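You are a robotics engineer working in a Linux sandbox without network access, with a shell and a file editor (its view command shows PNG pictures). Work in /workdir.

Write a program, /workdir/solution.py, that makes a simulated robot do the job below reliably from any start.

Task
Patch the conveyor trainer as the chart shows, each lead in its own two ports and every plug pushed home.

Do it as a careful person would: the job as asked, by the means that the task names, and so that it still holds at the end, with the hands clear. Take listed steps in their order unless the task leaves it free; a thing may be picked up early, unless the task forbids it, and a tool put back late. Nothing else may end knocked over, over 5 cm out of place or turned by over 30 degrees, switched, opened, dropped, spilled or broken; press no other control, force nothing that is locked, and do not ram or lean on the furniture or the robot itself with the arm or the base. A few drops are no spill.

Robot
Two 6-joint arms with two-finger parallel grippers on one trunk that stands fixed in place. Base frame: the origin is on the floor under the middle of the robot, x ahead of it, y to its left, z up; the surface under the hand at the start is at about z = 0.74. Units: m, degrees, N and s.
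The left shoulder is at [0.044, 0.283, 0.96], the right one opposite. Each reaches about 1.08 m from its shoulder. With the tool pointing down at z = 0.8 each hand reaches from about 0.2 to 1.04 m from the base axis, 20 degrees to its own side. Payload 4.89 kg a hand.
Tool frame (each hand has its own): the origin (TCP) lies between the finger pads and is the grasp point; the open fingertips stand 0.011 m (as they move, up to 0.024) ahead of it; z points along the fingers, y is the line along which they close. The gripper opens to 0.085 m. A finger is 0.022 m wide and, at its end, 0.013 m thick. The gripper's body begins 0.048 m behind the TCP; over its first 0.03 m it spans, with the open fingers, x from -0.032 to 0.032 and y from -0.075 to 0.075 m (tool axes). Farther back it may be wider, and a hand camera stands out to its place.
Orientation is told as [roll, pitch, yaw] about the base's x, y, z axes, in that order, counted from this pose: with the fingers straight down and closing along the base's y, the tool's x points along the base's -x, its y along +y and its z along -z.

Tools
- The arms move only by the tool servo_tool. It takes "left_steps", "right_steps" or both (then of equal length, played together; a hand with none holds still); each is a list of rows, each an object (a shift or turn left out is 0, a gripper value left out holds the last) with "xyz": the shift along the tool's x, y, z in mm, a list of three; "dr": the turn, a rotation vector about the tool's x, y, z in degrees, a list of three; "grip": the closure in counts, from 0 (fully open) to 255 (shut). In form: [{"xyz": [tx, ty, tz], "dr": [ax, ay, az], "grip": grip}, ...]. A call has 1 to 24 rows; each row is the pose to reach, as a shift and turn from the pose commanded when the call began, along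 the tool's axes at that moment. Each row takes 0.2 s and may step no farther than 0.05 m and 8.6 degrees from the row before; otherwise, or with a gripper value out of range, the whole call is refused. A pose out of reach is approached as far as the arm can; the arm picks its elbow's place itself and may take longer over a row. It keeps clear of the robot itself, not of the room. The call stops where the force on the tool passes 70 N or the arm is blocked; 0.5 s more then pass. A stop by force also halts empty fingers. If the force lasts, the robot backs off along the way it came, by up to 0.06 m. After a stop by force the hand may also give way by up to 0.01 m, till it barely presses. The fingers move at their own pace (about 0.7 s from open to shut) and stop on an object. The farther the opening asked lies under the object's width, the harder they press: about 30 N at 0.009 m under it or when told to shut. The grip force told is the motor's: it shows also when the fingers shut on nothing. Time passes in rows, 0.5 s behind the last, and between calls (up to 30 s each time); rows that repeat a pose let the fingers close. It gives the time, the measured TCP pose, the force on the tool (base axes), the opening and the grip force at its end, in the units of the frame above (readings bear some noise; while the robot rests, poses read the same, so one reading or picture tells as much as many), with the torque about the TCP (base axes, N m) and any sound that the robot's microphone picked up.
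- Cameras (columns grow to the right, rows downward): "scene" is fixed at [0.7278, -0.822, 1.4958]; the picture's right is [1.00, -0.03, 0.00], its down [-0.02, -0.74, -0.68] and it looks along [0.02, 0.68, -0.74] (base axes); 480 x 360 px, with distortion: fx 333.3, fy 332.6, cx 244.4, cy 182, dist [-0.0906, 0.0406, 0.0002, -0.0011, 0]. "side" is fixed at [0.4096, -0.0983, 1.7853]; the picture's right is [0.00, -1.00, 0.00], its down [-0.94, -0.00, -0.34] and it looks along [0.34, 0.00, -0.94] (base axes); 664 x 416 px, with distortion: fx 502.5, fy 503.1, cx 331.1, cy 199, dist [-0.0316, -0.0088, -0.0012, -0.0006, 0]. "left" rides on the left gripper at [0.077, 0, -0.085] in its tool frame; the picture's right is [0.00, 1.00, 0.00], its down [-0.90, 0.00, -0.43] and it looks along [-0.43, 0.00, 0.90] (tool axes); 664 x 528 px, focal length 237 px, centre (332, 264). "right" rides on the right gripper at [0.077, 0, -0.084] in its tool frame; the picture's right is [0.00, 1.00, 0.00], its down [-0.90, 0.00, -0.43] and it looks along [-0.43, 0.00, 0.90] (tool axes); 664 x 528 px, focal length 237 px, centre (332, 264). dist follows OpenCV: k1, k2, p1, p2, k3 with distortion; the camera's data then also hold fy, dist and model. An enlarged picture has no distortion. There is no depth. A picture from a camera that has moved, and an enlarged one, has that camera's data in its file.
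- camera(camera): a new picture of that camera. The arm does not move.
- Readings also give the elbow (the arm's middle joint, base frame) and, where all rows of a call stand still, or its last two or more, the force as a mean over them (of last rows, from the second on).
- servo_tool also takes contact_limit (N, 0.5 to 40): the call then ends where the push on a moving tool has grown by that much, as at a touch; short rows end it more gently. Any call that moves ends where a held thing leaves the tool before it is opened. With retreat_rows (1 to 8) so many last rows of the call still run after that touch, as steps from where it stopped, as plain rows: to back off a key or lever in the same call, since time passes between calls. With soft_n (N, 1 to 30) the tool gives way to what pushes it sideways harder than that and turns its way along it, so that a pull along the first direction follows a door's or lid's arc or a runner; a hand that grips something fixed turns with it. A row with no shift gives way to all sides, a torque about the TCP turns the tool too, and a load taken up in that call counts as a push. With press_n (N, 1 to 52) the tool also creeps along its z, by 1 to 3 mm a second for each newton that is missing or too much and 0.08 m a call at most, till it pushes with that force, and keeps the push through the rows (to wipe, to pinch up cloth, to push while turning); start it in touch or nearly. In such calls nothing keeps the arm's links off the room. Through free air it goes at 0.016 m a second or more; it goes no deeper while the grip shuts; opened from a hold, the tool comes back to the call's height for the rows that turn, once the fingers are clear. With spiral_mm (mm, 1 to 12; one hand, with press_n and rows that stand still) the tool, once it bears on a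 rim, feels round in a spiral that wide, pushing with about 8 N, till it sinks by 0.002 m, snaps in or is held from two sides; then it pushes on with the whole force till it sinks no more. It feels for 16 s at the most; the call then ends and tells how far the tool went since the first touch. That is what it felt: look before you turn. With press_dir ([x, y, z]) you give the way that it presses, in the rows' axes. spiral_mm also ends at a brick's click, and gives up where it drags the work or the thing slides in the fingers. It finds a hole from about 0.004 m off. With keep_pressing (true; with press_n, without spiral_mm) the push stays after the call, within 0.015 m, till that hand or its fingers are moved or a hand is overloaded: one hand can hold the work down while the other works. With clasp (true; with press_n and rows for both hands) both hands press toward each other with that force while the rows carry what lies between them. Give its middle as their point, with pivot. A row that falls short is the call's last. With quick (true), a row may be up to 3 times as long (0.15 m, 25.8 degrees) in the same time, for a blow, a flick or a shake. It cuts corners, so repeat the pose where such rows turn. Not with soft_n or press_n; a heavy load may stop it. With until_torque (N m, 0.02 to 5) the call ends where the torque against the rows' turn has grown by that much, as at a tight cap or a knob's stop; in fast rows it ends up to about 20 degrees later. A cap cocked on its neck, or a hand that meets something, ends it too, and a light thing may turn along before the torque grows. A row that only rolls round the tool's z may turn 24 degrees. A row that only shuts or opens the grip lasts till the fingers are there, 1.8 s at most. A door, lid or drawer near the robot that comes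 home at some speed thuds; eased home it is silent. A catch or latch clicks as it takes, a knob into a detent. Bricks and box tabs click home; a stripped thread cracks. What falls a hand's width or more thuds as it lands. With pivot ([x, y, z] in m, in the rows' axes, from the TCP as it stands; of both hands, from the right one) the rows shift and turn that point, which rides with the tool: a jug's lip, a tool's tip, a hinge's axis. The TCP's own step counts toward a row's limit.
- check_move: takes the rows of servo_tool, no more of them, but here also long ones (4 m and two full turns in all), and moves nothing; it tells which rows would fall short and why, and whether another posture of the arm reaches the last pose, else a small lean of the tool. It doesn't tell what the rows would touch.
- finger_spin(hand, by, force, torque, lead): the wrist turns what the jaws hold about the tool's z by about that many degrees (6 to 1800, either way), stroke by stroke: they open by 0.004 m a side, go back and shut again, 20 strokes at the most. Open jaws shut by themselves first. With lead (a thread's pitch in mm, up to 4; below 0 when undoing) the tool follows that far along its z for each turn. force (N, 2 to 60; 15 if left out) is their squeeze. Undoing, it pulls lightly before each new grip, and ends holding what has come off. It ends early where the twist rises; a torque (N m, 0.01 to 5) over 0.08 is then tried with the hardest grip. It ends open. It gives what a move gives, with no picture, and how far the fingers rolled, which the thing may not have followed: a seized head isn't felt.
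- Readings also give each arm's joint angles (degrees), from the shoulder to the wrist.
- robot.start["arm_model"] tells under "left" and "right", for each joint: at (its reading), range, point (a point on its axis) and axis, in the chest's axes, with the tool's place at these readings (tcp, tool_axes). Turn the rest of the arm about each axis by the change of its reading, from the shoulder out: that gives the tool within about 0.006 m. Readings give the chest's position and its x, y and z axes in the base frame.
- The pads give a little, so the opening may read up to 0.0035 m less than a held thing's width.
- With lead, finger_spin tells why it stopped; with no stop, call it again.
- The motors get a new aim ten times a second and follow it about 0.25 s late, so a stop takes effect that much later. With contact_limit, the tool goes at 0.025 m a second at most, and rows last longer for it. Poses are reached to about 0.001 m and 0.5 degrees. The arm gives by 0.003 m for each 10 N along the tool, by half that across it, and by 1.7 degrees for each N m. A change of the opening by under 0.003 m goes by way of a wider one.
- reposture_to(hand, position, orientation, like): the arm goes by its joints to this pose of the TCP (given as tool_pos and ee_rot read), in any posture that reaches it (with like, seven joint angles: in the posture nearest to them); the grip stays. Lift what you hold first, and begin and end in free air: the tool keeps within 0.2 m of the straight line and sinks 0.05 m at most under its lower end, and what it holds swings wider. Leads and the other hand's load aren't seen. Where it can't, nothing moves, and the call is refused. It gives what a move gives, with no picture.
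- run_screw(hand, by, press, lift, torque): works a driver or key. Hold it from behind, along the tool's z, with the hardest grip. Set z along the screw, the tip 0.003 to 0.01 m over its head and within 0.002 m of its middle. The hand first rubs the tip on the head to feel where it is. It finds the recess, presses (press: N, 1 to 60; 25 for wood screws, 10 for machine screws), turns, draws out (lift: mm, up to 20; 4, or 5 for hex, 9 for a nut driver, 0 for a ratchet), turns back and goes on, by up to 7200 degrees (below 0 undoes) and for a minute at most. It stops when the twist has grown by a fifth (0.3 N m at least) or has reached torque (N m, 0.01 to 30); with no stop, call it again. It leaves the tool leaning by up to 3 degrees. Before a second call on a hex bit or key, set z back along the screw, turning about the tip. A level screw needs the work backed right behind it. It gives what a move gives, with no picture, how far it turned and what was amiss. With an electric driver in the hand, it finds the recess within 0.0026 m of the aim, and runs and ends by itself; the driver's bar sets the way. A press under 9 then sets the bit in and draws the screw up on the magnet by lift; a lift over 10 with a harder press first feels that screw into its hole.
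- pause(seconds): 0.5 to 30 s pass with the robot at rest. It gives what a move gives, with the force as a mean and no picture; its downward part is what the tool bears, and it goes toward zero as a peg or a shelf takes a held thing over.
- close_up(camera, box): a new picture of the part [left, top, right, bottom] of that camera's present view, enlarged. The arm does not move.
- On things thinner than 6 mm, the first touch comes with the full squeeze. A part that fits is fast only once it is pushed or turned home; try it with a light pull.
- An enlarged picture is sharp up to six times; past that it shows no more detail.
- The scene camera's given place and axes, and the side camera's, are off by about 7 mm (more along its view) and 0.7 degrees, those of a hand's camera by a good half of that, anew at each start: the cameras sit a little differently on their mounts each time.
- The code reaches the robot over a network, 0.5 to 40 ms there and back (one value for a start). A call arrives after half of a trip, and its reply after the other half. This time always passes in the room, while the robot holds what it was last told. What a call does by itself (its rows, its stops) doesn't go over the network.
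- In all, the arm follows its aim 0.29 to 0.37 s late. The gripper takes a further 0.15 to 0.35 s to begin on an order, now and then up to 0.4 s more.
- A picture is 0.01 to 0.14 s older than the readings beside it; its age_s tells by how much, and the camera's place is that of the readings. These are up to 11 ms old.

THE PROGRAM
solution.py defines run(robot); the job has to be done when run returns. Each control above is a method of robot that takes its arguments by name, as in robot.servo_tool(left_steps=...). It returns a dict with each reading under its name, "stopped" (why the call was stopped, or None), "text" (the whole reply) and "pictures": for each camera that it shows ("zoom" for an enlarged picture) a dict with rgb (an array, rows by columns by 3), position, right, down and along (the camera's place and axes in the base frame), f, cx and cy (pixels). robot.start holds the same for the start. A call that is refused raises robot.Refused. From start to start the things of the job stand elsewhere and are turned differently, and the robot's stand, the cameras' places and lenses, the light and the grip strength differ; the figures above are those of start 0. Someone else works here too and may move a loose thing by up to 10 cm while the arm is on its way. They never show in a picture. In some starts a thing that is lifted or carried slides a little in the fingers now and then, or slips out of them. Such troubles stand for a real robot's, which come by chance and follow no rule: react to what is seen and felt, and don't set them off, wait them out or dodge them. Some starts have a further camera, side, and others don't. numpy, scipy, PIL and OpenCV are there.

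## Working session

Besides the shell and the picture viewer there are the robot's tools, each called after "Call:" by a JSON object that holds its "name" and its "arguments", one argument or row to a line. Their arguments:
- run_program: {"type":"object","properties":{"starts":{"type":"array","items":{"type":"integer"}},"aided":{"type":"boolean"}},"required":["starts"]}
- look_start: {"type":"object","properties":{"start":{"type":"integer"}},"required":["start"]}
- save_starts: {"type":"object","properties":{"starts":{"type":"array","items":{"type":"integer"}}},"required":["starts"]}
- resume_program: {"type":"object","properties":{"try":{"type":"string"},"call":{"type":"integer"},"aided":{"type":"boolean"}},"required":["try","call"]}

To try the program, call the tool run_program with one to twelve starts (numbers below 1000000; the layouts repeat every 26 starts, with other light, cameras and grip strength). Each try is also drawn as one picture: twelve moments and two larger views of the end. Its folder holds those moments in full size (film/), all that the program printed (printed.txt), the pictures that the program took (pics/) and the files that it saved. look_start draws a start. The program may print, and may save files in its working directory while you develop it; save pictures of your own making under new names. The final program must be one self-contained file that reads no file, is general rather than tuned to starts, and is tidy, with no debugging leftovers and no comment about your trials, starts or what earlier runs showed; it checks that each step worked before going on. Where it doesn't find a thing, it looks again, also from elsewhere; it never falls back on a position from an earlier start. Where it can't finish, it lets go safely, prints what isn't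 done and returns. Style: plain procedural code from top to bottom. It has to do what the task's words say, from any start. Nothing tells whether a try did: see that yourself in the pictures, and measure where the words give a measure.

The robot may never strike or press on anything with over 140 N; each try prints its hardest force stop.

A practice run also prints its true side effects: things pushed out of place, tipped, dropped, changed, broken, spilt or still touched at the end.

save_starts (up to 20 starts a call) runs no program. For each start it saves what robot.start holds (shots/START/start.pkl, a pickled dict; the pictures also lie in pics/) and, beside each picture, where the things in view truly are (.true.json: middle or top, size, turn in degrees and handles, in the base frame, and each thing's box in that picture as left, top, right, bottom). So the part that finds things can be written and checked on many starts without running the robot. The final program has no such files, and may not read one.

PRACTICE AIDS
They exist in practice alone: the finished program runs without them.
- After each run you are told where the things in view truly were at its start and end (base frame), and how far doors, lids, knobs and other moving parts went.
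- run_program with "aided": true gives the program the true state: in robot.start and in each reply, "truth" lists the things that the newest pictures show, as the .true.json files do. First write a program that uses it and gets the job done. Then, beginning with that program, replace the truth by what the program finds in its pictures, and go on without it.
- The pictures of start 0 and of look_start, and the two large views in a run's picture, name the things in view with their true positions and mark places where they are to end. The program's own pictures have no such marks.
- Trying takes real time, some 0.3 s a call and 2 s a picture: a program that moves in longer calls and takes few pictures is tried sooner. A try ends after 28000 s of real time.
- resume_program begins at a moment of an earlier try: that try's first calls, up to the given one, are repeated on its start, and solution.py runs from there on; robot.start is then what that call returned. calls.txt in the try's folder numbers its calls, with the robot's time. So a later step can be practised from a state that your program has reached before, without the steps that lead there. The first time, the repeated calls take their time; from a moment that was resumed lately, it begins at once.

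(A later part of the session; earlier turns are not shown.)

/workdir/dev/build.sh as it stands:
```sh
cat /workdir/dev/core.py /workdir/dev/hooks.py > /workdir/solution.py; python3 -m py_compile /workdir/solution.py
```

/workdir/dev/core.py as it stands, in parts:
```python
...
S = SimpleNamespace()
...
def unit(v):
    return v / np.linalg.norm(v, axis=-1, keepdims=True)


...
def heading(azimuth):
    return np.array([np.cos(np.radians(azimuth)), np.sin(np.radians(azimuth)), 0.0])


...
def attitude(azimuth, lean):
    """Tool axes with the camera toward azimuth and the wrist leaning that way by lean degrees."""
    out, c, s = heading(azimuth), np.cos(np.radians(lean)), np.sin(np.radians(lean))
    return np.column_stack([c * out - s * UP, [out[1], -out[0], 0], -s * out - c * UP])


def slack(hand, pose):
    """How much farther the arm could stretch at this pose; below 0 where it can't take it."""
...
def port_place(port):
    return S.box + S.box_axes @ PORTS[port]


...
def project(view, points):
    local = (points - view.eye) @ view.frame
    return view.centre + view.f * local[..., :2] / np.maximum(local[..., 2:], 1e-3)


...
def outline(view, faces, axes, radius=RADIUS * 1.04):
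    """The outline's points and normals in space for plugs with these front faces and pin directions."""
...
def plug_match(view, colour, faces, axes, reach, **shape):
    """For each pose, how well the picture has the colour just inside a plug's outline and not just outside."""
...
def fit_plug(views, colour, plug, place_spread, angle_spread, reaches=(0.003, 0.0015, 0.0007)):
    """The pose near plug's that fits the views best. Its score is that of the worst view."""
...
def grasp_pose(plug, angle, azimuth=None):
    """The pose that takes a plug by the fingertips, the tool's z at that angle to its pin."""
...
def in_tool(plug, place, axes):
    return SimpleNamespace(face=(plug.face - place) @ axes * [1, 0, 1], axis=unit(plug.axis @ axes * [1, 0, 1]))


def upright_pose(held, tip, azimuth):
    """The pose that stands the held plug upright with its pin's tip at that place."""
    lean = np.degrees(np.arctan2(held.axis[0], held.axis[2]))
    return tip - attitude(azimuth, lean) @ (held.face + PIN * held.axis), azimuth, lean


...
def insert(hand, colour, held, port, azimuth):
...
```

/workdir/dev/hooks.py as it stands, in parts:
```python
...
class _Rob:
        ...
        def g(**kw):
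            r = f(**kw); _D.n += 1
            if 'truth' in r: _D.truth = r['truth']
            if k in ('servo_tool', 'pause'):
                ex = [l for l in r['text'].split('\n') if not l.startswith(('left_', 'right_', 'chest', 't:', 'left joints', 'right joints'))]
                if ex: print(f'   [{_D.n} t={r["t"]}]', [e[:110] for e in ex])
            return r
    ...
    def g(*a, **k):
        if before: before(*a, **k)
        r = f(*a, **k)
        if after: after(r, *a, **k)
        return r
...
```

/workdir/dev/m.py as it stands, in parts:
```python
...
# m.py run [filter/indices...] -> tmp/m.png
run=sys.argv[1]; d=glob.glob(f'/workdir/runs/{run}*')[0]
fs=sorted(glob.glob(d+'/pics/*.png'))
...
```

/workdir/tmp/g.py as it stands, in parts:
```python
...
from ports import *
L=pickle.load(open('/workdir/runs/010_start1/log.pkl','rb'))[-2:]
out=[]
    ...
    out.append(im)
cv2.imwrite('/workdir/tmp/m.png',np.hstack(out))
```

```bash
cd /workdir && cut -c1-250 runs/011_start0/printed.txt | grep -v spot
```

```text
adjust 0.052 [10, 8, 10, 10, 10, 10, 10, 9] [ 0.8903 -0.0993  0.7762] 0.22 {'left': array([ 0.6,  1.5,  2.8, -3.3,  4.3, -7.8]), 'right': array([ -1. ,   0.5, -10.1, -11.9,   9.2,  -5.9])}
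== white call 20 t 30.2
  measure v11 left white c=[0.8722 0.2918 0.7441] az=70 tilt=90.9 s=1.00  | err [ 0.2  0.8 -1.9] true tilt 90
  picked left white angle 40 at (array([0.8651, 0.2742, 0.7651]), np.float64(70.42362036482581), np.float64(-49.800060945915156)) w 0.0121 F [-0.1, 0.3, -0.4]
  held v14 white c=[ 0.9147 -0.1648  0.8191] az=334 tilt=21.9 s=0.38  | err [-5.3 -0.8  1.1] true tilt 3 | face [ 3.7 -3.4 32.4] ang 18.0 guess [ 3.2  0.  36.6] 39.9
  insert left white port 8 az 155.0 call 37
   [38 t=61.8] ['left hand out of reach, approached as far as the arm can: row 3 (row 3: joint 3 at its end (1 is at the should']
   [39 t=62.6] ['left hand out of reach, approached as far as the arm can: row 1 (row 1: joint 3 at its end (1 is at the should']
   [40 t=78.9] ['left hand out of reach, approached as far as the arm can: row 4 (row 4: joint 3 at its end (1 is at the should', 'the left tool went since the first touch: [0.0006, 0.0037, -0.0058]', 'stopped in row 4 (left hand): it sank and bears 
  depth 4.8
setback: the white plug did not go in
   [42 t=81.3] ['left hand out of reach, approached as far as the arm can: row 3 (row 3: joint 3 at its end (1 is at the should']
== green call 44 t 83.7
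  measure v17 left green c=[0.7175 0.224  0.7486] az=93 tilt=90.0 s=0.88  | err [0.5 1.  2.6] true tilt 90
  picked left green angle 40 at (array([0.7177, 0.2063, 0.7637]), np.float64(93.3), np.float64(-49.10000000000001)) w 0.0119 F [-1.2, -1.6, 4.3]
  held v20 green c=[ 0.926  -0.1028  0.8153] az=158 tilt=4.9 s=0.56  | err [ 2.  -0.8 -0.7] true tilt 5 | face [ 4.9  0.2 34.3] ang 44.7 guess [ 7.1  0.  31.6] 39.9
  insert left green port 7 az 155.0 call 61
   [64 t=117.8] ['the left tool went since the first touch: [-0.0004, 0.0004, -0.0134]', 'heard: snap', 'stopped in row 4 (left hand): it sank and bears again, or is held from two sides; the commanded pose is now th']
  depth 14.7
== green call 66 t 121.5
  measure v23 right green c=[ 0.7706 -0.1396  0.755 ] az=151 tilt=63.1 s=0.82  | err [-0.4 -0.6  2. ] true tilt 63
setback: the green plug is no longer where it was
== red call 81 t 142.8
  measure v28 right red c=[ 0.7581 -0.4384  0.7473] az=276 tilt=89.7 s=0.88  | err [ 0.1 -0.4  1.3] true tilt 90
  picked right red angle 40 at (array([ 0.7571, -0.419 ,  0.7646]), np.float64(275.70865186216554), np.float64(-50.500962577050615)) w 0.0121 F [-1.5, 0.4, 2.7]
  held v31 red c=[ 0.9264 -0.2248  0.8172] az=198 tilt=1.3 s=0.48  | err [ 2.4  2.2 -0.8] true tilt 1 | face [ 3.6  0.2 37.6] ang 41.1 guess [ 5.5  0.  34.7] 39.5
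  insert right red port 9 az 205.0 call 98
   [101 t=181.6] ['the right tool went since the first touch: [0.0007, 0.0003, -0.0108]', 'stopped in row 4 (right hand): it sank and bears again, or is held from two sides; the commanded pose is now t']
  depth 11.2
== red call 103 t 185.3
  measure v34 right red c=[ 0.7786 -0.0991  0.7553] az=169 tilt=58.0 s=0.85  | err [-0.4 -0.1  1.3] true tilt 58
  picked right red angle 50 at (array([ 0.7861, -0.1005,  0.7787]), np.float64(168.88677434777998), np.float64(-7.6000226802579425)) w 0.0127 F [0.3, -0.4, -0.6]
  held v37 red c=[ 0.8614 -0.0979  0.82  ] az=29 tilt=3.7 s=0.52  | err [1.4 2.1 1. ] true tilt 0 | face [ 9.9  0.4 34.9] ang 46.6 guess [13.6 -0.  31.9] 50.3
  insert right red port 2 az 205.0 call 119
   [122 t=222.0] ['the right tool went since the first touch: [0.0014, -0.0004, -0.0141]', 'heard: snap', 'stopped in row 4 (right hand): it sank and bears again, or is held from two sides; the commanded pose is now t']
  depth 14.6
== yellow call 124 t 226.6
  measure v40 left yellow c=[0.6902 0.3078 0.746 ] az=89 tilt=90.3 s=0.88  | err [0.2 0.8 0. ] true tilt 90
   [137 t=247.9] ['stopped in row 3 (left hand): the force on the tool changed by as much as was asked; the commanded pose now li']
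  picked left yellow angle 40 at (array([0.6922, 0.2887, 0.7638]), np.float64(89.59999999999997), np.float64(-49.6)) w 0.0125 F [-0.3, -1.0, 0.7]
  held v43 yellow c=[ 0.9242 -0.0365  0.8165] az=334 tilt=6.9 s=0.50  | err [ 3.2 -1.5 -1.5] true tilt 1 | face [ 1.6  0.1 37.7] ang 32.9 guess [ 5.6 -0.  34.4] 39.8
  insert left yellow port 6 az 155.0 call 141
   [144 t=275.7] ['the left tool went since the first touch: [0.0001, 0.0002, -0.0014]']
  depth 3.6
setback: the yellow plug did not go in
== blue call 148 t 281.1
  measure v46 right blue c=[ 0.7029 -0.5077  0.7448] az=269 tilt=90.3 s=0.88  | err [ 0.9 -0.7 -1.2] true tilt 90
  picked right blue angle 40 at (array([ 0.7055, -0.4863,  0.7657]), np.float64(268.8267569290804), np.float64(-49.10055530797459)) w 0.0119 F [0.0, -0.5, -0.8]
  held v49 blue c=[0.9203 0.0275 0.8191] az=22 tilt=10.9 s=0.41  | err [1.3 0.5 1.1] true tilt 2 | face [ 3.2  0.  37.4] ang 29.0 guess [ 4.3  0.  38.2] 39.9
  insert right blue port 5 az 205.0 call 165
   [168 t=328.2] ['the right tool went since the first touch: [-0.0016, 0.0028, -0.0086]', 'stopped in row 4 (right hand): it sank and bears again, or is held from two sides; the commanded pose is now t']
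  depth 8.3
setback: the blue plug did not go in
seated {7: 'green', 9: 'red', 2: 'red'} real 267 cpu 20
```

View /workdir/runs/011_start0/film.png

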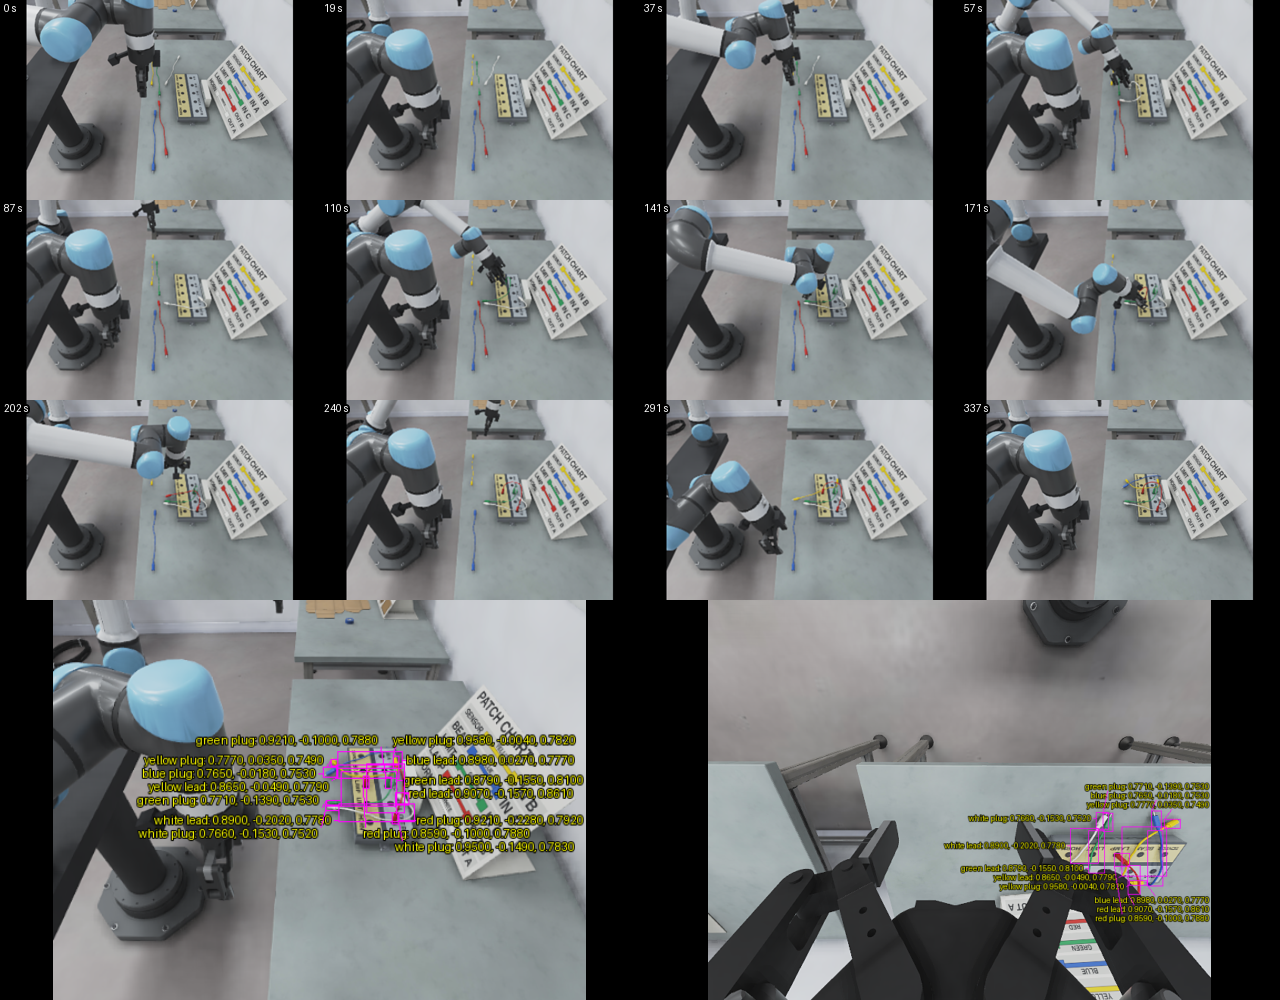

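```bash
cd /workdir && cat > dev/ana.py <<'EOF'
import sys,glob,pickle,cv2,numpy as np
sys.path.insert(0,'/workdir/dev')
import core as C
from types import SimpleNamespace
np.set_printoptions(precision=4, suppress=True, linewidth=220)
def load(run):
    d=glob.glob(f'/workdir/runs/{run}*')[0]
    views,ev=pickle.load(open(d+'/log.pkl','rb'))
    return views,ev
def view(views,i):
    d=dict(views[i]); d['rgb']=cv2.imdecode(d['rgb'],1).astype(np.float32); d['tints']={}
    st=d.pop('state'); 
    for k,x in st.items(): setattr(C.S,k,x)
    C.S.random=np.random.default_rng(0)
    return SimpleNamespace(**d)
def bgr(v,gain=1.0): return np.ascontiguousarray(np.clip(v.rgb*gain,0,255).astype(np.uint8)[...,::-1])
def draw(im,v,face,axis,col=(255,0,255),**k):
    p,n=C.outline(v,face[None],axis[None],**k)
    for q in C.project(v,p[0]): cv2.circle(im,(int(q[0]*16),int(q[1]*16)),32,col,-1,cv2.LINE_AA,4)
def montage(ims,cols=3,name='/workdir/tmp/m.png',W=None):
    W=W or 1680//cols; H=int(W*max(i.shape[0]/i.shape[1] for i in ims)); out=[]
    for im in ims:
        k=min(W/im.shape[1],H/im.shape[0]); im=cv2.resize(im,None,fx=k,fy=k,interpolation=cv2.INTER_AREA)
        o=np.zeros((H,W,3),np.uint8); o[:im.shape[0],:im.shape[1]]=im[:H,:W]; out.append(o)
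    while len(out)%cols: out.append(np.zeros((H,W,3),np.uint8))
    cv2.imwrite(name,np.vstack([np.hstack(out[i:i+cols]) for i in range(0,len(out),cols)]))
def label(im,t): cv2.putText(im,str(t),(4,24),0,0.8,(255,0,255),2); return im
EOF
cat > tmp/a.py <<'EOF'
import sys; sys.path.insert(0,'/workdir/dev')
from ana import *
views,ev=load('011')
ims=[]
for e in ev:
    v=view(views,e[1]); im=bgr(v,1.3); print(im.shape)
    draw(im,v,v.place+v.axes@e[3],v.axes@e[4])
    ims.append(label(im,e[1]))
montage(ims)
EOF
python3 tmp/a.py
```

```text
(528, 664, 3)
(528, 664, 3)
(528, 664, 3)
(528, 664, 3)
(528, 664, 3)
(528, 664, 3)
```

View /workdir/tmp/m.png

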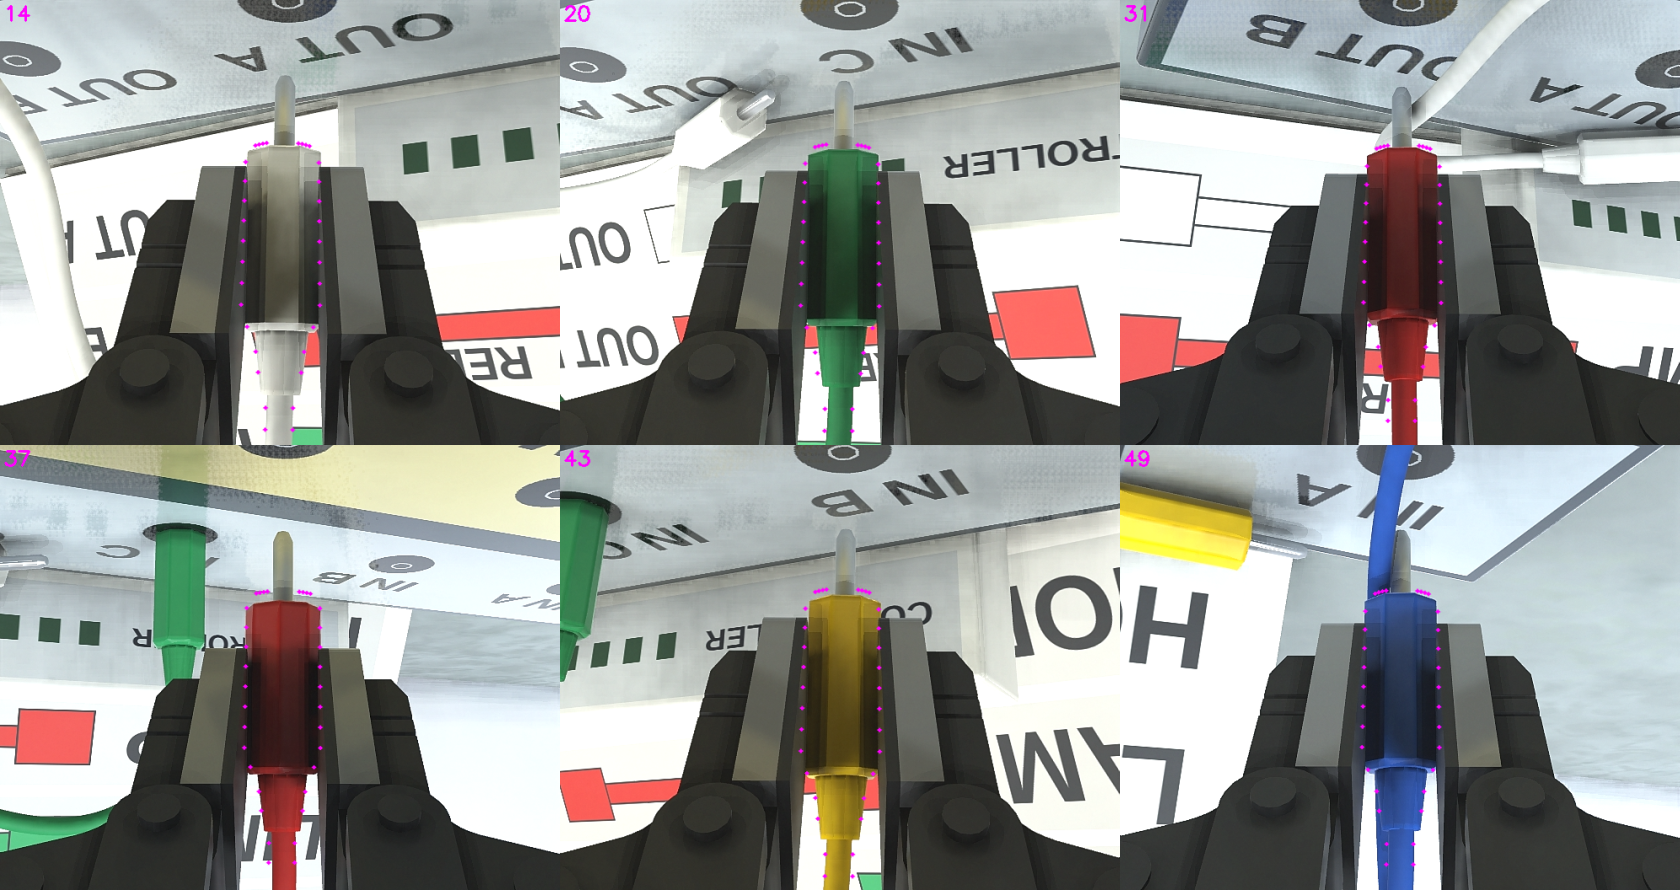

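```bash
cd /workdir && cat > tmp/a.py <<'EOF'
import sys; sys.path.insert(0,'/workdir/dev')
from ana import *
views,ev=load('011')
ims=[]
for i in [11,12,13,23,24,25,34,35,36]:
    v=view(views,i); im=bgr(v,1.0)
    ims.append(label(im,i))
montage(ims)
for e in ev:
    v=view(views,e[1]); c=v.place+v.axes@(e[3]-0.0115*e[4])
    t=min([t for t in v.truth if t['name']==e[2]+' plug'],key=lambda t:np.linalg.norm(c-t['centre']))
    print(e[2],(1000*(c-t['centre'])@v.axes).round(1),t['tilt'])
EOF
python3 tmp/a.py
```

```text
white [-1.6  0.3  2.6] 3
green [ 1.6 -0.1 -1.5] 5
red [ 0.3  0.8 -0.5] 1
red [ 1.   1.  -1.4] 0
yellow [ 1.1 -0.1  0.9] 1
blue [-2.5 -0.1  2.1] 2
```

View /workdir/tmp/m.png

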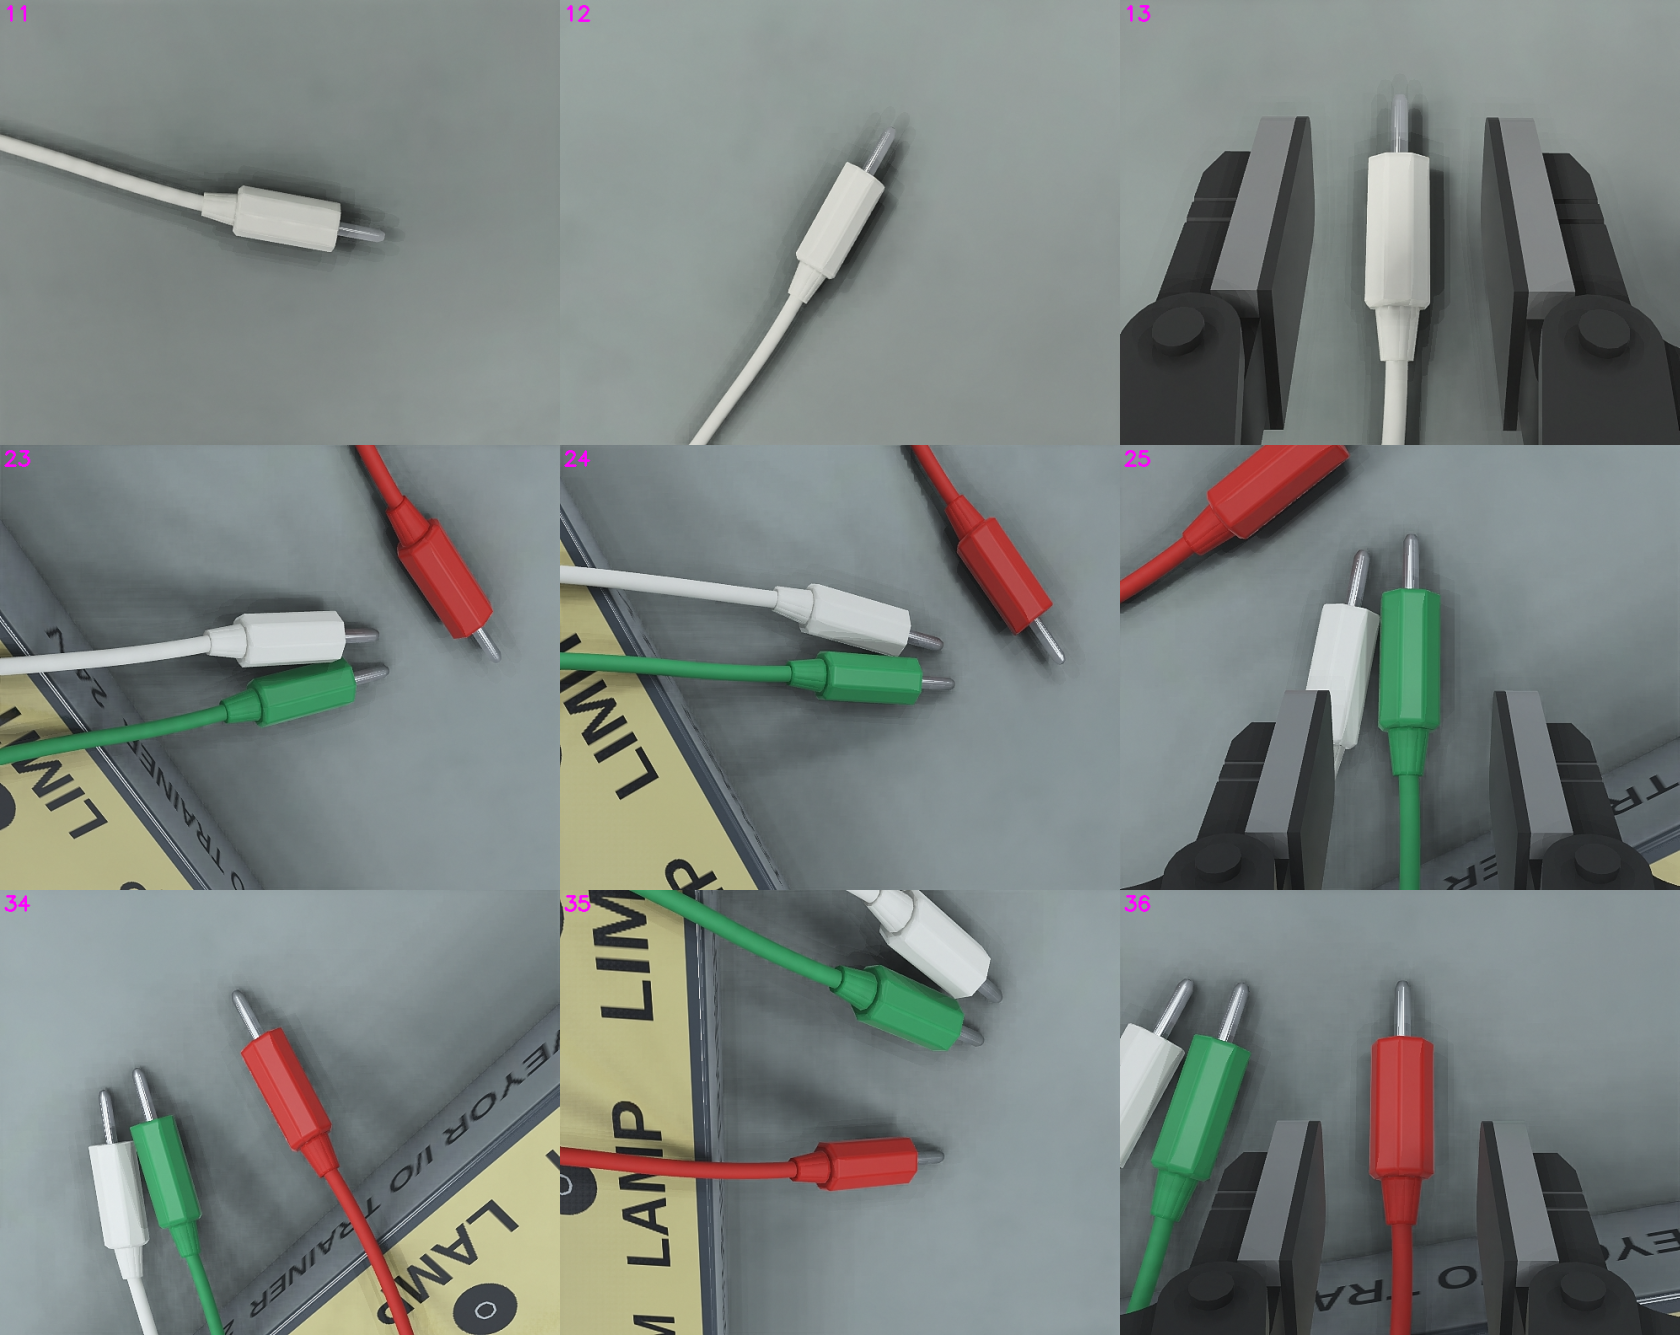

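```bash
cd /workdir && cat > tmp/a.py <<'EOF'
import sys; sys.path.insert(0,'/workdir/dev')
from ana import *
views,ev=load('011')
vs=[view(views,i) for i in (23,24,25)]
ax=C.heading(151)*np.sin(np.radians(63))-C.UP*np.cos(np.radians(63))
p=SimpleNamespace(face=np.array([0.7706,-0.1396,0.755])+0.0115*ax,axis=ax)
for v in vs: print(v.hand,v.eye,v.f,C.plug_match(v,'green',p.face[None],ax[None],0.001), C.unit(v.eye-p.face))
q=C.fit_plug(vs,'green',p,0.001,0.03,(0.0015,0.0007)); print(q)
ims=[]
for v in vs:
    im=bgr(v); draw(im,v,p.face,p.axis); draw(im,v,q.face,q.axis,(0,255,255)); ims.append(im)
    print(C.plug_match(v,'green',q.face[None],q.axis[None],0.001))
montage(ims)
EOF
python3 tmp/a.py; sed -n 66,82p runs/011_start0/calls.txt | cut -c1-200
```

```text
right [ 0.7077 -0.2686  1.0254] 1263.9 [0.8475] [-0.1732 -0.4306  0.8858]
right [ 0.791  -0.1141  1.056 ] 1251.3 [0.8168] [0.0953 0.0664 0.9932]
right [ 0.7334 -0.1157  0.9233] 1017.3 [0.1686] [-0.1595  0.107   0.9814]
namespace(face=array([ 0.7613, -0.1342,  0.7488]), axis=array([-0.7735,  0.4283, -0.4672]), score=np.float32(0.26132894))
[0.7584]
[0.8614]
[0.2613]
66 121.5 s servo_tool
67 123.7 s servo_tool
68 123.7 s camera
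69 126.6 s servo_tool
70 126.6 s camera
71 129.4 s servo_tool
72 131.8 s servo_tool
73 131.8 s close_up
74 133.6 s servo_tool
75 133.6 s close_up
76 137.9 s servo_tool
77 137.9 s close_up
78 139.7 s servo_tool
79 140.5 s servo_tool
80 141.3 s servo_tool
81 142.8 s servo_tool
82 145.9 s servo_tool
```

View /workdir/tmp/m.png

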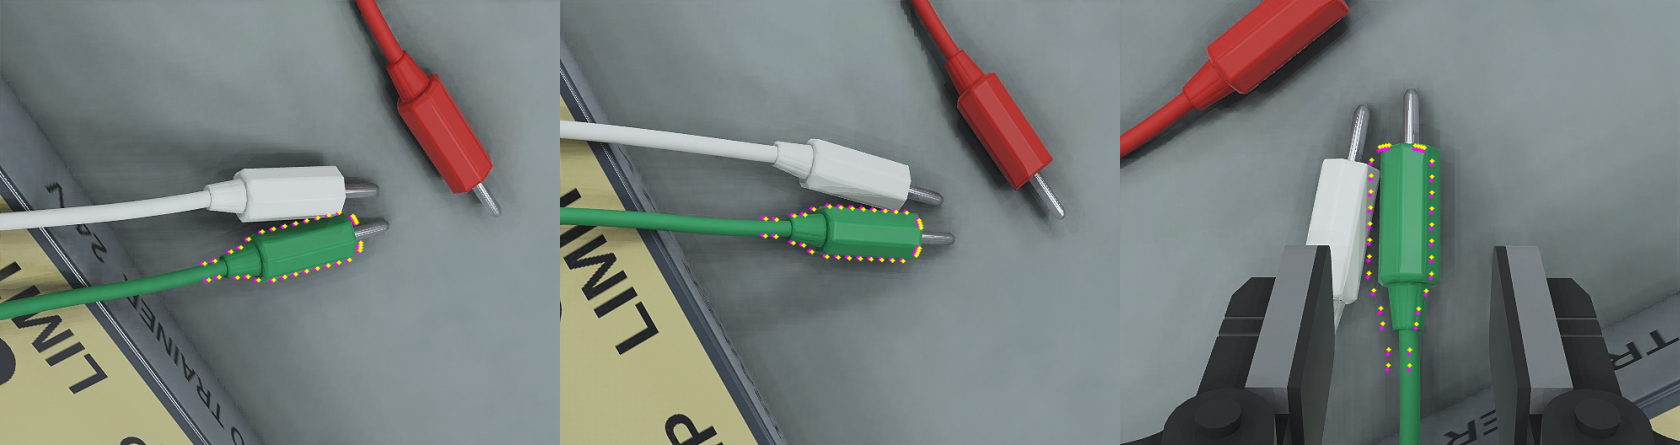

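```bash
cd /workdir && cat > tmp/lay.py <<'EOF'
import sys,json,glob; sys.path.insert(0,'/workdir/dev')
from ana import *
ims=[]
for s in range(26):
    f=glob.glob(f'/workdir/shots/{s}/pics/*scene.png')[0]
    im=cv2.imread(f)
    ims.append(label(cv2.resize(im[70:310,130:390],None,fx=2,fy=2),s))
montage(ims,cols=7,W=260)
print(glob.glob('/workdir/shots/0/pics/*')); print(json.load(open(glob.glob('/workdir/shots/0/pics/*scene*.true.json')[0])))
EOF
python3 tmp/lay.py; cat dev/boxes.py
```

```text
['/workdir/shots/0/pics/000_scene.png', '/workdir/shots/0/pics/000_left.json', '/workdir/shots/0/pics/000_left.png', '/workdir/shots/0/pics/000_side.true.json', '/workdir/shots/0/pics/000_scene.json', '/workdir/shots/0/pics/000_scene.true.json', '/workdir/shots/0/pics/000_right.true.json', '/workdir/shots/0/pics/000_right.png', '/workdir/shots/0/pics/000_left.true.json', '/workdir/shots/0/pics/000_side.json', '/workdir/shots/0/pics/000_right.json', '/workdir/shots/0/pics/000_side.png']
{'time_s': 0.0, 'things': [{'name': 'yellow lead', 'centre': [0.688, 0.159, 0.743], 'corners': [[0.689, 0.284, 0.746], [0.686, 0.034, 0.746], [0.686, 0.034, 0.746], [0.689, 0.284, 0.746]], 'top_z': 0.746, 'box': [225, 111, 229, 145]}, {'name': 'yellow plug', 'centre': [0.69, 0.307, 0.746], 'size': [0.012, 0.012, 0.051], 'yaw': 180.0, 'tilt': 90, 'foot_top_z': [0.74, 0.752]}, {'name': 'yellow plug', 'centre': [0.686, 0.01, 0.746], 'size': [0.012, 0.012, 0.051], 'yaw': 180.0, 'tilt': 90, 'foot_top_z': [0.74, 0.752], 'box': [224, 145, 227, 156]}, {'name': 'blue lead', 'centre': [0.705, -0.358, 0.743], 'corners': [[0.708, -0.233, 0.746], [0.703, -0.483, 0.746], [0.703, -0.483, 0.746], [0.708, -0.233, 0.746]], 'top_z': 0.746, 'box': [228, 209, 232, 291]}, {'name': 'blue plug', 'centre': [0.708, -0.21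, 0.746], 'size': [0.012, 0.012, 0.051], 'yaw': 179.0, 'tilt': 90, 'foot_top_z': [0.74, 0.752], 'box': [230, 196, 234, 209]}, {'name': 'blue plug', 'centre': [0.702, -0.507, 0.746], 'size': [0.012, 0.012, 0.051], 'yaw': 179.0, 'tilt': 90, 'foot_top_z': [0.74, 0.752], 'box': [226, 291, 231, 313]}, {'name': 'green lead', 'centre': [0.724, 0.075, 0.743], 'corners': [[0.718, 0.2, 0.746], [0.731, -0.05, 0.746], [0.731, -0.05, 0.746], [0.718, 0.2, 0.746]], 'top_z': 0.746, 'box': [234, 120, 240, 162]}, {'name': 'green plug', 'centre': [0.717, 0.223, 0.746], 'size': [0.012, 0.012, 0.051], 'yaw': -176.0, 'tilt': 90, 'foot_top_z': [0.74, 0.752]}, {'name': 'green plug', 'centre': [0.732, -0.074, 0.746], 'size': [0.012, 0.012, 0.051], 'yaw': -176.0, 'tilt': 90, 'foot_top_z': [0.74, 0.752], 'box': [238, 162, 242, 174]}, {'name': 'red lead', 'centre': [0.744, -0.29, 0.743], 'corners': [[0.731, -0.166, 0.746], [0.756, -0.415, 0.746], [0.756, -0.415, 0.746], [0.731, -0.166, 0.746]], 'top_z': 0.746, 'box': [239, 191, 251, 265]}, {'name': 'red plug', 'centre': [0.729, -0.143, 0.746], 'size': [0.012, 0.012, 0.051], 'yaw': -174.0, 'tilt': 90, 'foot_top_z': [0.74, 0.752], 'box': [237, 179, 241, 191]}, {'name': 'red plug', 'centre': [0.758, -0.438, 0.746], 'size': [0.012, 0.012, 0.051], 'yaw': -174.0, 'tilt': 90, 'foot_top_z': [0.74, 0.752], 'box': [249, 265, 255, 284]}, {'name': 'white lead', 'centre': [0.821, 0.151, 0.743], 'corners': [[0.779, 0.034, 0.746], [0.779, 0.034, 0.746], [0.864, 0.269, 0.746], [0.864, 0.269, 0.746]], 'top_z': 0.746, 'box': [253, 106, 273, 145]}, {'name': 'white plug', 'centre': [0.872, 0.291, 0.746], 'size': [0.012, 0.012, 0.051], 'yaw': 161.0, 'tilt': 90, 'foot_top_z': [0.74, 0.752]}, {'name': 'white plug', 'centre': [0.772, 0.011, 0.746], 'size': [0.012, 0.012,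 0.051], 'yaw': 161.0, 'tilt': 90, 'foot_top_z': [0.74, 0.752], 'box': [249, 145, 254, 155]}]}
from ports import *
lat=np.array([[(i-.5)*0.062,(2-j)*0.064] for i in (0,1) for j in range(5)])
def proj2(c,P):
    d=np.asarray(P)-c['position']; z=d@c['along']; x=(d@c['right'])/z; y=(d@c['down'])/z
    if 'dist' in c:
        k1,k2,p1,p2,k3=c['dist']; r=x*x+y*y; s=1+k1*r+k2*r*r
        x,y=x*s,y*s
    return np.stack([c['cx']+c['f']*x,c['cy']+c.get('fy',c['f'])*y],-1)
import ports; ports.proj=proj2
for s in range(26):
    d=pickle.load(open(f'../shots/{s}/start.pkl','rb')); out=[]
    for cn in ('side','scene','left','right'):
        P,m,im=discs(d['pictures'][cn],[0.87,-0.03],0.776); P=P[:,:2]; best=(0,)
        for yaw in range(-30,31):
            L=lat@rv(UP*np.radians(yaw))[:2,:2].T
            for p in P:
                for l in L:
                    D=np.linalg.norm((L-l+p)[:,None]-P[None],axis=2).min(1); sc=np.clip(1-D/0.012,0,1).sum()
                    if sc>best[0]: best=(round(sc,1),(p-l).round(3),yaw)
        if best[0]>5: out.append(f'{cn} {best[0]} {best[1]} {best[2]}')
    print(s,' | '.join(out))
```

View /workdir/tmp/m.png

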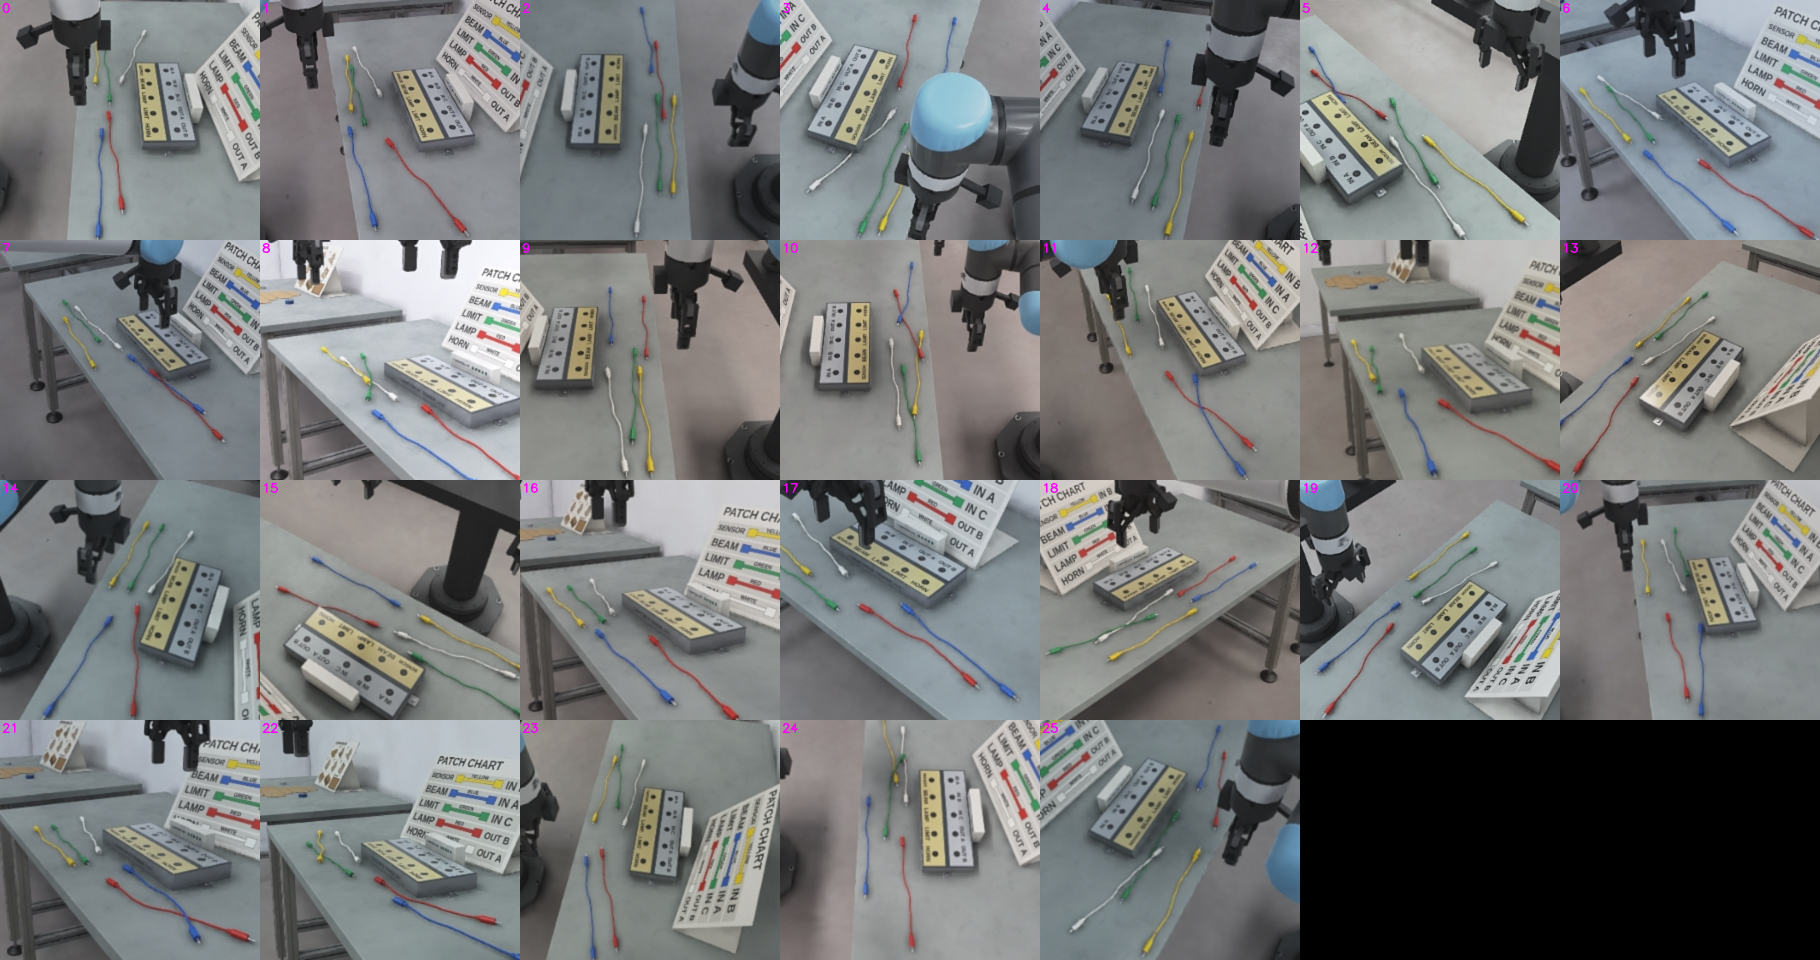

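```bash
cd /workdir/dev && (python3 boxes.py | cut -c1-130) && cat > ../tmp/r.py <<'EOF'
import sys; sys.path.insert(0,'/workdir/dev')
from ana import *
S=C.S; S.table=0.74; S.box_axes=np.eye(3); S.seated={}; S.chart={}
for box in ([0.89,-0.1],[0.89,0],[0.84,-0.1]):
  S.box=np.array([*box,0.7764]); print('box',box)
  for ang in (35,45):
    p=SimpleNamespace(face=np.array([0.7,0.3,0.746]),axis=C.heading(90)); g=C.grasp_pose(p,ang); held=C.in_tool(p,g[0],C.attitude(*g[1:]))
    for port in (5,6,7,8,9):
        print(' ang',ang,'port',port,'left',[int(1000*C.slack('left',C.upright_pose(held,C.port_place(port)-0.014*C.UP,a))) for a in (95,105,115,125,135,150,165,180,200,220)],
          'right',[int(1000*C.slack('right',C.upright_pose(held,C.port_place(port)-0.014*C.UP,360-a))) for a in (95,105,115,125,135,150,165,180,200,220)])
EOF
python3 ../tmp/r.py
```

```text
0 side 9.8 [ 0.889 -0.092] 0 | scene 9.3 [ 0.889 -0.103] -1 | left 5.8 [ 0.887 -0.232] 0 | right 6.2 [ 0.878 -0.116] 0
1 side 9.7 [ 0.838 -0.042] 0 | scene 8.8 [ 0.848 -0.032] 0 | left 5.5 [ 0.842 -0.054] 1 | right 5.7 [ 0.836 -0.18 ] 0
2 side 9.3 [ 0.837 -0.099] -1 | scene 9.5 [ 0.841 -0.108] 0 | right 8.2 [ 0.834 -0.098] 0
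3 side 7.7 [0.889 0.098] 0 | scene 7.0 [0.896 0.027] 0
4 side 9.3 [0.843 0.013] 0 | scene 9.5 [ 0.834 -0.002] 0 | left 5.6 [0.826 0.003] 0 | right 8.1 [ 0.844 -0.005] 0
5 side 9.5 [ 0.839 -0.102] 0 | scene 8.9 [ 0.847 -0.118] 0 | left 6.8 [ 0.84  -0.096] 0 | right 6.6 [ 0.836 -0.1  ] 0
6 side 9.6 [ 0.896 -0.098] 0 | scene 9.3 [ 0.886 -0.11 ] 0 | right 6.3 [ 0.888 -0.109] 0
7 side 9.3 [ 0.839 -0.006] 0 | scene 9.4 [0.852 0.008] 0 | left 7.3 [0.832 0.008] 0 | right 7.5 [0.838 0.004] 0
8 side 9.2 [0.852 0.002] 0 | scene 7.6 [ 0.827 -0.043] -1 | right 7.9 [0.836 0.002] 0
9 side 7.3 [ 0.824 -0.024] 0 | scene 9.2 [ 0.861 -0.011] 1 | left 5.6 [ 0.834 -0.002] 0 | right 6.5 [ 0.834 -0.006] 0
10 side 9.6 [ 0.832 -0.058] 0 | scene 9.3 [ 0.845 -0.073] 0 | right 5.3 [ 0.841 -0.053] 0
11 side 9.9 [ 0.85  -0.004] 0 | scene 8.4 [0.85  0.012] 0 | right 5.6 [ 0.83  -0.001] 0
12 side 9.5 [ 0.838 -0.003] 0 | scene 7.9 [0.863 0.024] 0 | right 8.2 [ 0.84  -0.003] 0
13 side 7.7 [0.858 0.032] 0 | scene 7.5 [0.844 0.108] 0
14 side 8.7 [ 0.839 -0.044] 0 | scene 9.6 [ 0.85  -0.052] 0 | left 6.3 [ 0.838 -0.046] 0 | right 8.8 [ 0.84  -0.048] 0
15 side 8.9 [ 0.826 -0.005] 0 | scene 9.2 [0.848 0.013] 0 | left 9.3 [ 0.838 -0.006] 0 | right 7.6 [ 0.828 -0.005] 0
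16 side 9.3 [ 0.84  -0.096] 0 | scene 8.0 [ 0.84  -0.086] 0 | right 5.3 [ 0.836 -0.104] 0
17 side 9.5 [ 0.841 -0.002] 0 | scene 7.4 [0.838 0.022] 0 | left 7.4 [ 0.841 -0.004] 0 | right 5.8 [ 0.84  -0.004] 0
18 side 9.3 [0.841 0.006] 0 | scene 6.4 [ 0.888 -0.038] 1 | left 6.3 [0.84  0.003] 0
19 side 7.5 [0.85 0.09] 0 | scene 7.8 [0.84  0.034] 0 | right 6.5 [0.838 0.032] 0
20 side 9.4 [ 0.885 -0.11 ] -1 | scene 7.1 [ 0.874 -0.141] 1 | left 5.1 [ 0.881 -0.089] 1 | right 5.8 [ 0.887 -0.1  ] 0
21 side 9.3 [ 0.84  -0.107] -1 | scene 9.0 [ 0.835 -0.081] 1 | left 5.4 [ 0.842 -0.11 ] 0 | right 9.0 [ 0.841 -0.096] 0
22 side 9.8 [ 0.846 -0.005] 0 | scene 5.7 [ 0.82  -0.042] 0 | left 6.6 [ 0.83 -0.01] 0
23 side 9.8 [0.836 0.006] 0 | scene 9.3 [ 0.828 -0.008] 0 | left 6.7 [0.844 0.002] 0 | right 6.0 [ 0.832 -0.007] 0
24 side 9.5 [ 0.892 -0.106] 0 | scene 9.1 [ 0.896 -0.077] -1 | right 7.0 [ 0.882 -0.1  ] 0
25 side 9.7 [0.832 0.048] 0 | scene 8.4 [0.844 0.034] 0 | left 5.6 [0.843 0.047] 0
box [0.89, -0.1]
 ang 35 port 5 left [41, 64, 83, 98, 108, 116, 113, 100, 70, 28] right [24, 45, 63, 76, 85, 91, 86, 72, 40, -2]
 ang 35 port 6 left [21, 42, 60, 73, 82, 87, 82, 67, 35, -7] right [43, 66, 85, 100, 111, 119, 116, 104, 74, 32]
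 ang 35 port 7 left [-2, 16, 32, 44, 52, 55, 48, 31, -2, -47] right [58, 83, 103, 120, 132, 142, 142, 132, 105, 65]
 ang 35 port 8 left [-31, -12, 2, 12, 18, 19, 10, -7, -42, -89] right [68, 94, 116, 135, 149, 161, 164, 156, 132, 94]
 ang 35 port 9 left [-63, -45, -32, -22, -17, -18, -29, -48, -86, -133] right [73, 100, 124, 144, 160, 175, 181, 176, 154, 118]
 ang 45 port 5 left [53, 79, 101, 117, 129, 137, 134, 118, 82, 35] right [37, 62, 81, 96, 107, 113, 107, 89, 51, 2]
 ang 45 port 6 left [34, 59, 78, 93, 103, 109, 102, 85, 47, -2] right [55, 82, 103, 120, 132, 141, 137, 122, 87, 39]
 ang 45 port 7 left [11, 34, 52, 65, 74, 77, 68, 48, 8, -42] right [68, 97, 120, 139, 153, 164, 164, 151, 118, 73]
 ang 45 port 8 left [-15, 5, 21, 33, 40, 41, 30, 8, -32, -85] right [76, 107, 133, 153, 169, 183, 186, 176, 146, 102]
 ang 45 port 9 left [-47, -27, -12, -1, 4, 2, -10, -33, -76, -131] right [78, 111, 139, 162, 179, 197, 203, 196, 169, 128]
box [0.89, 0]
 ang 35 port 5 left [63, 88, 110, 127, 140, 151, 152, 143, 117, 78] right [-14, 4, 19, 31, 38, 40, 32, 15, -19, -65]
 ang 35 port 6 left [51, 74, 94, 109, 121, 130, 128, 117, 88, 47] right [11, 31, 48, 61, 69, 73, 67, 52, 19, -24]
 ang 35 port 7 left [33, 55, 73, 87, 97, 104, 100, 86, 55, 13] right [33, 55, 73, 87, 97, 104, 100, 86, 55, 13]
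 ang 35 port 8 left [11, 31, 48, 61, 69, 73, 67, 52, 19, -24] right [51, 74, 94, 109, 121, 130, 128, 117, 88, 47]
 ang 35 port 9 left [-14, 4, 19, 31, 38, 40, 32, 15, -19, -65] right [63, 88, 110, 127, 140, 151, 152, 143, 117, 78]
 ang 45 port 5 left [72, 102, 126, 146, 160, 173, 174, 162, 131, 86] right [0, 21, 39, 51, 59, 61, 51, 31, -9, -61]
 ang 45 port 6 left [61, 89, 111, 129, 142, 152, 149, 135, 101, 54] right [25, 48, 67, 81, 91, 95, 88, 69, 30, -19]
 ang 45 port 7 left [45, 71, 91, 107, 118, 125, 120, 104, 67, 19] right [45, 71, 91, 107, 118, 125, 120, 104, 67, 19]
 ang 45 port 8 left [25, 48, 67, 81, 91, 95, 88, 69, 30, -19] right [61, 89, 111, 129, 142, 152, 149, 135, 101, 54]
 ang 45 port 9 left [0, 21, 39, 51, 59, 61, 51, 31, -9, -61] right [72, 102, 126, 146, 160, 173, 174, 162, 131, 86]
box [0.84, -0.1]
 ang 35 port 5 left [90, 112, 131, 145, 155, 162, 158, 144, 113, 70] right [71, 92, 110, 123, 131, 136, 130, 114, 81, 37]
 ang 35 port 6 left [68, 89, 106, 119, 127, 132, 125, 110, 77, 32] right [92, 115, 133, 148, 158, 165, 162, 148, 117, 75]
 ang 35 port 7 left [43, 62, 78, 89, 96, 98, 89, 72, 37, -8] right [108, 132, 153, 169, 181, 190, 189, 178, 150, 109]
 ang 35 port 8 left [13, 31, 45, 55, 60, 60, 50, 31, -5, -52] right [119, 144, 166, 185, 198, 211, 213, 204, 178, 140]
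 ang 35 port 9 left [-20, -3, 9, 18, 22, 20, 8, -11, -50, -98] right [124, 151, 175, 195, 211, 226, 231, 225, 202, 166]
 ang 45 port 5 left [102, 128, 149, 165, 176, 184, 178, 162, 125, 76] right [85, 109, 128, 143, 153, 157, 150, 131, 92, 42]
 ang 45 port 6 left [82, 106, 125, 140, 149, 153, 146, 126, 87, 37] right [104, 131, 152, 168, 180, 187, 182, 166, 129, 81]
 ang 45 port 7 left [58, 80, 97, 110, 117, 119, 109, 88, 47, -4] right [118, 147, 170, 188, 202, 212, 211, 197, 163, 116]
 ang 45 port 8 left [29, 49, 65, 76, 82, 82, 69, 46, 4, -49] right [126, 157, 183, 203, 219, 233, 234, 223, 192, 147]
 ang 45 port 9 left [-3, 15, 29, 39, 44, 41, 27, 2, -41, -97] right [129, 162, 190, 213, 230, 247, 252, 245, 217, 175]
```

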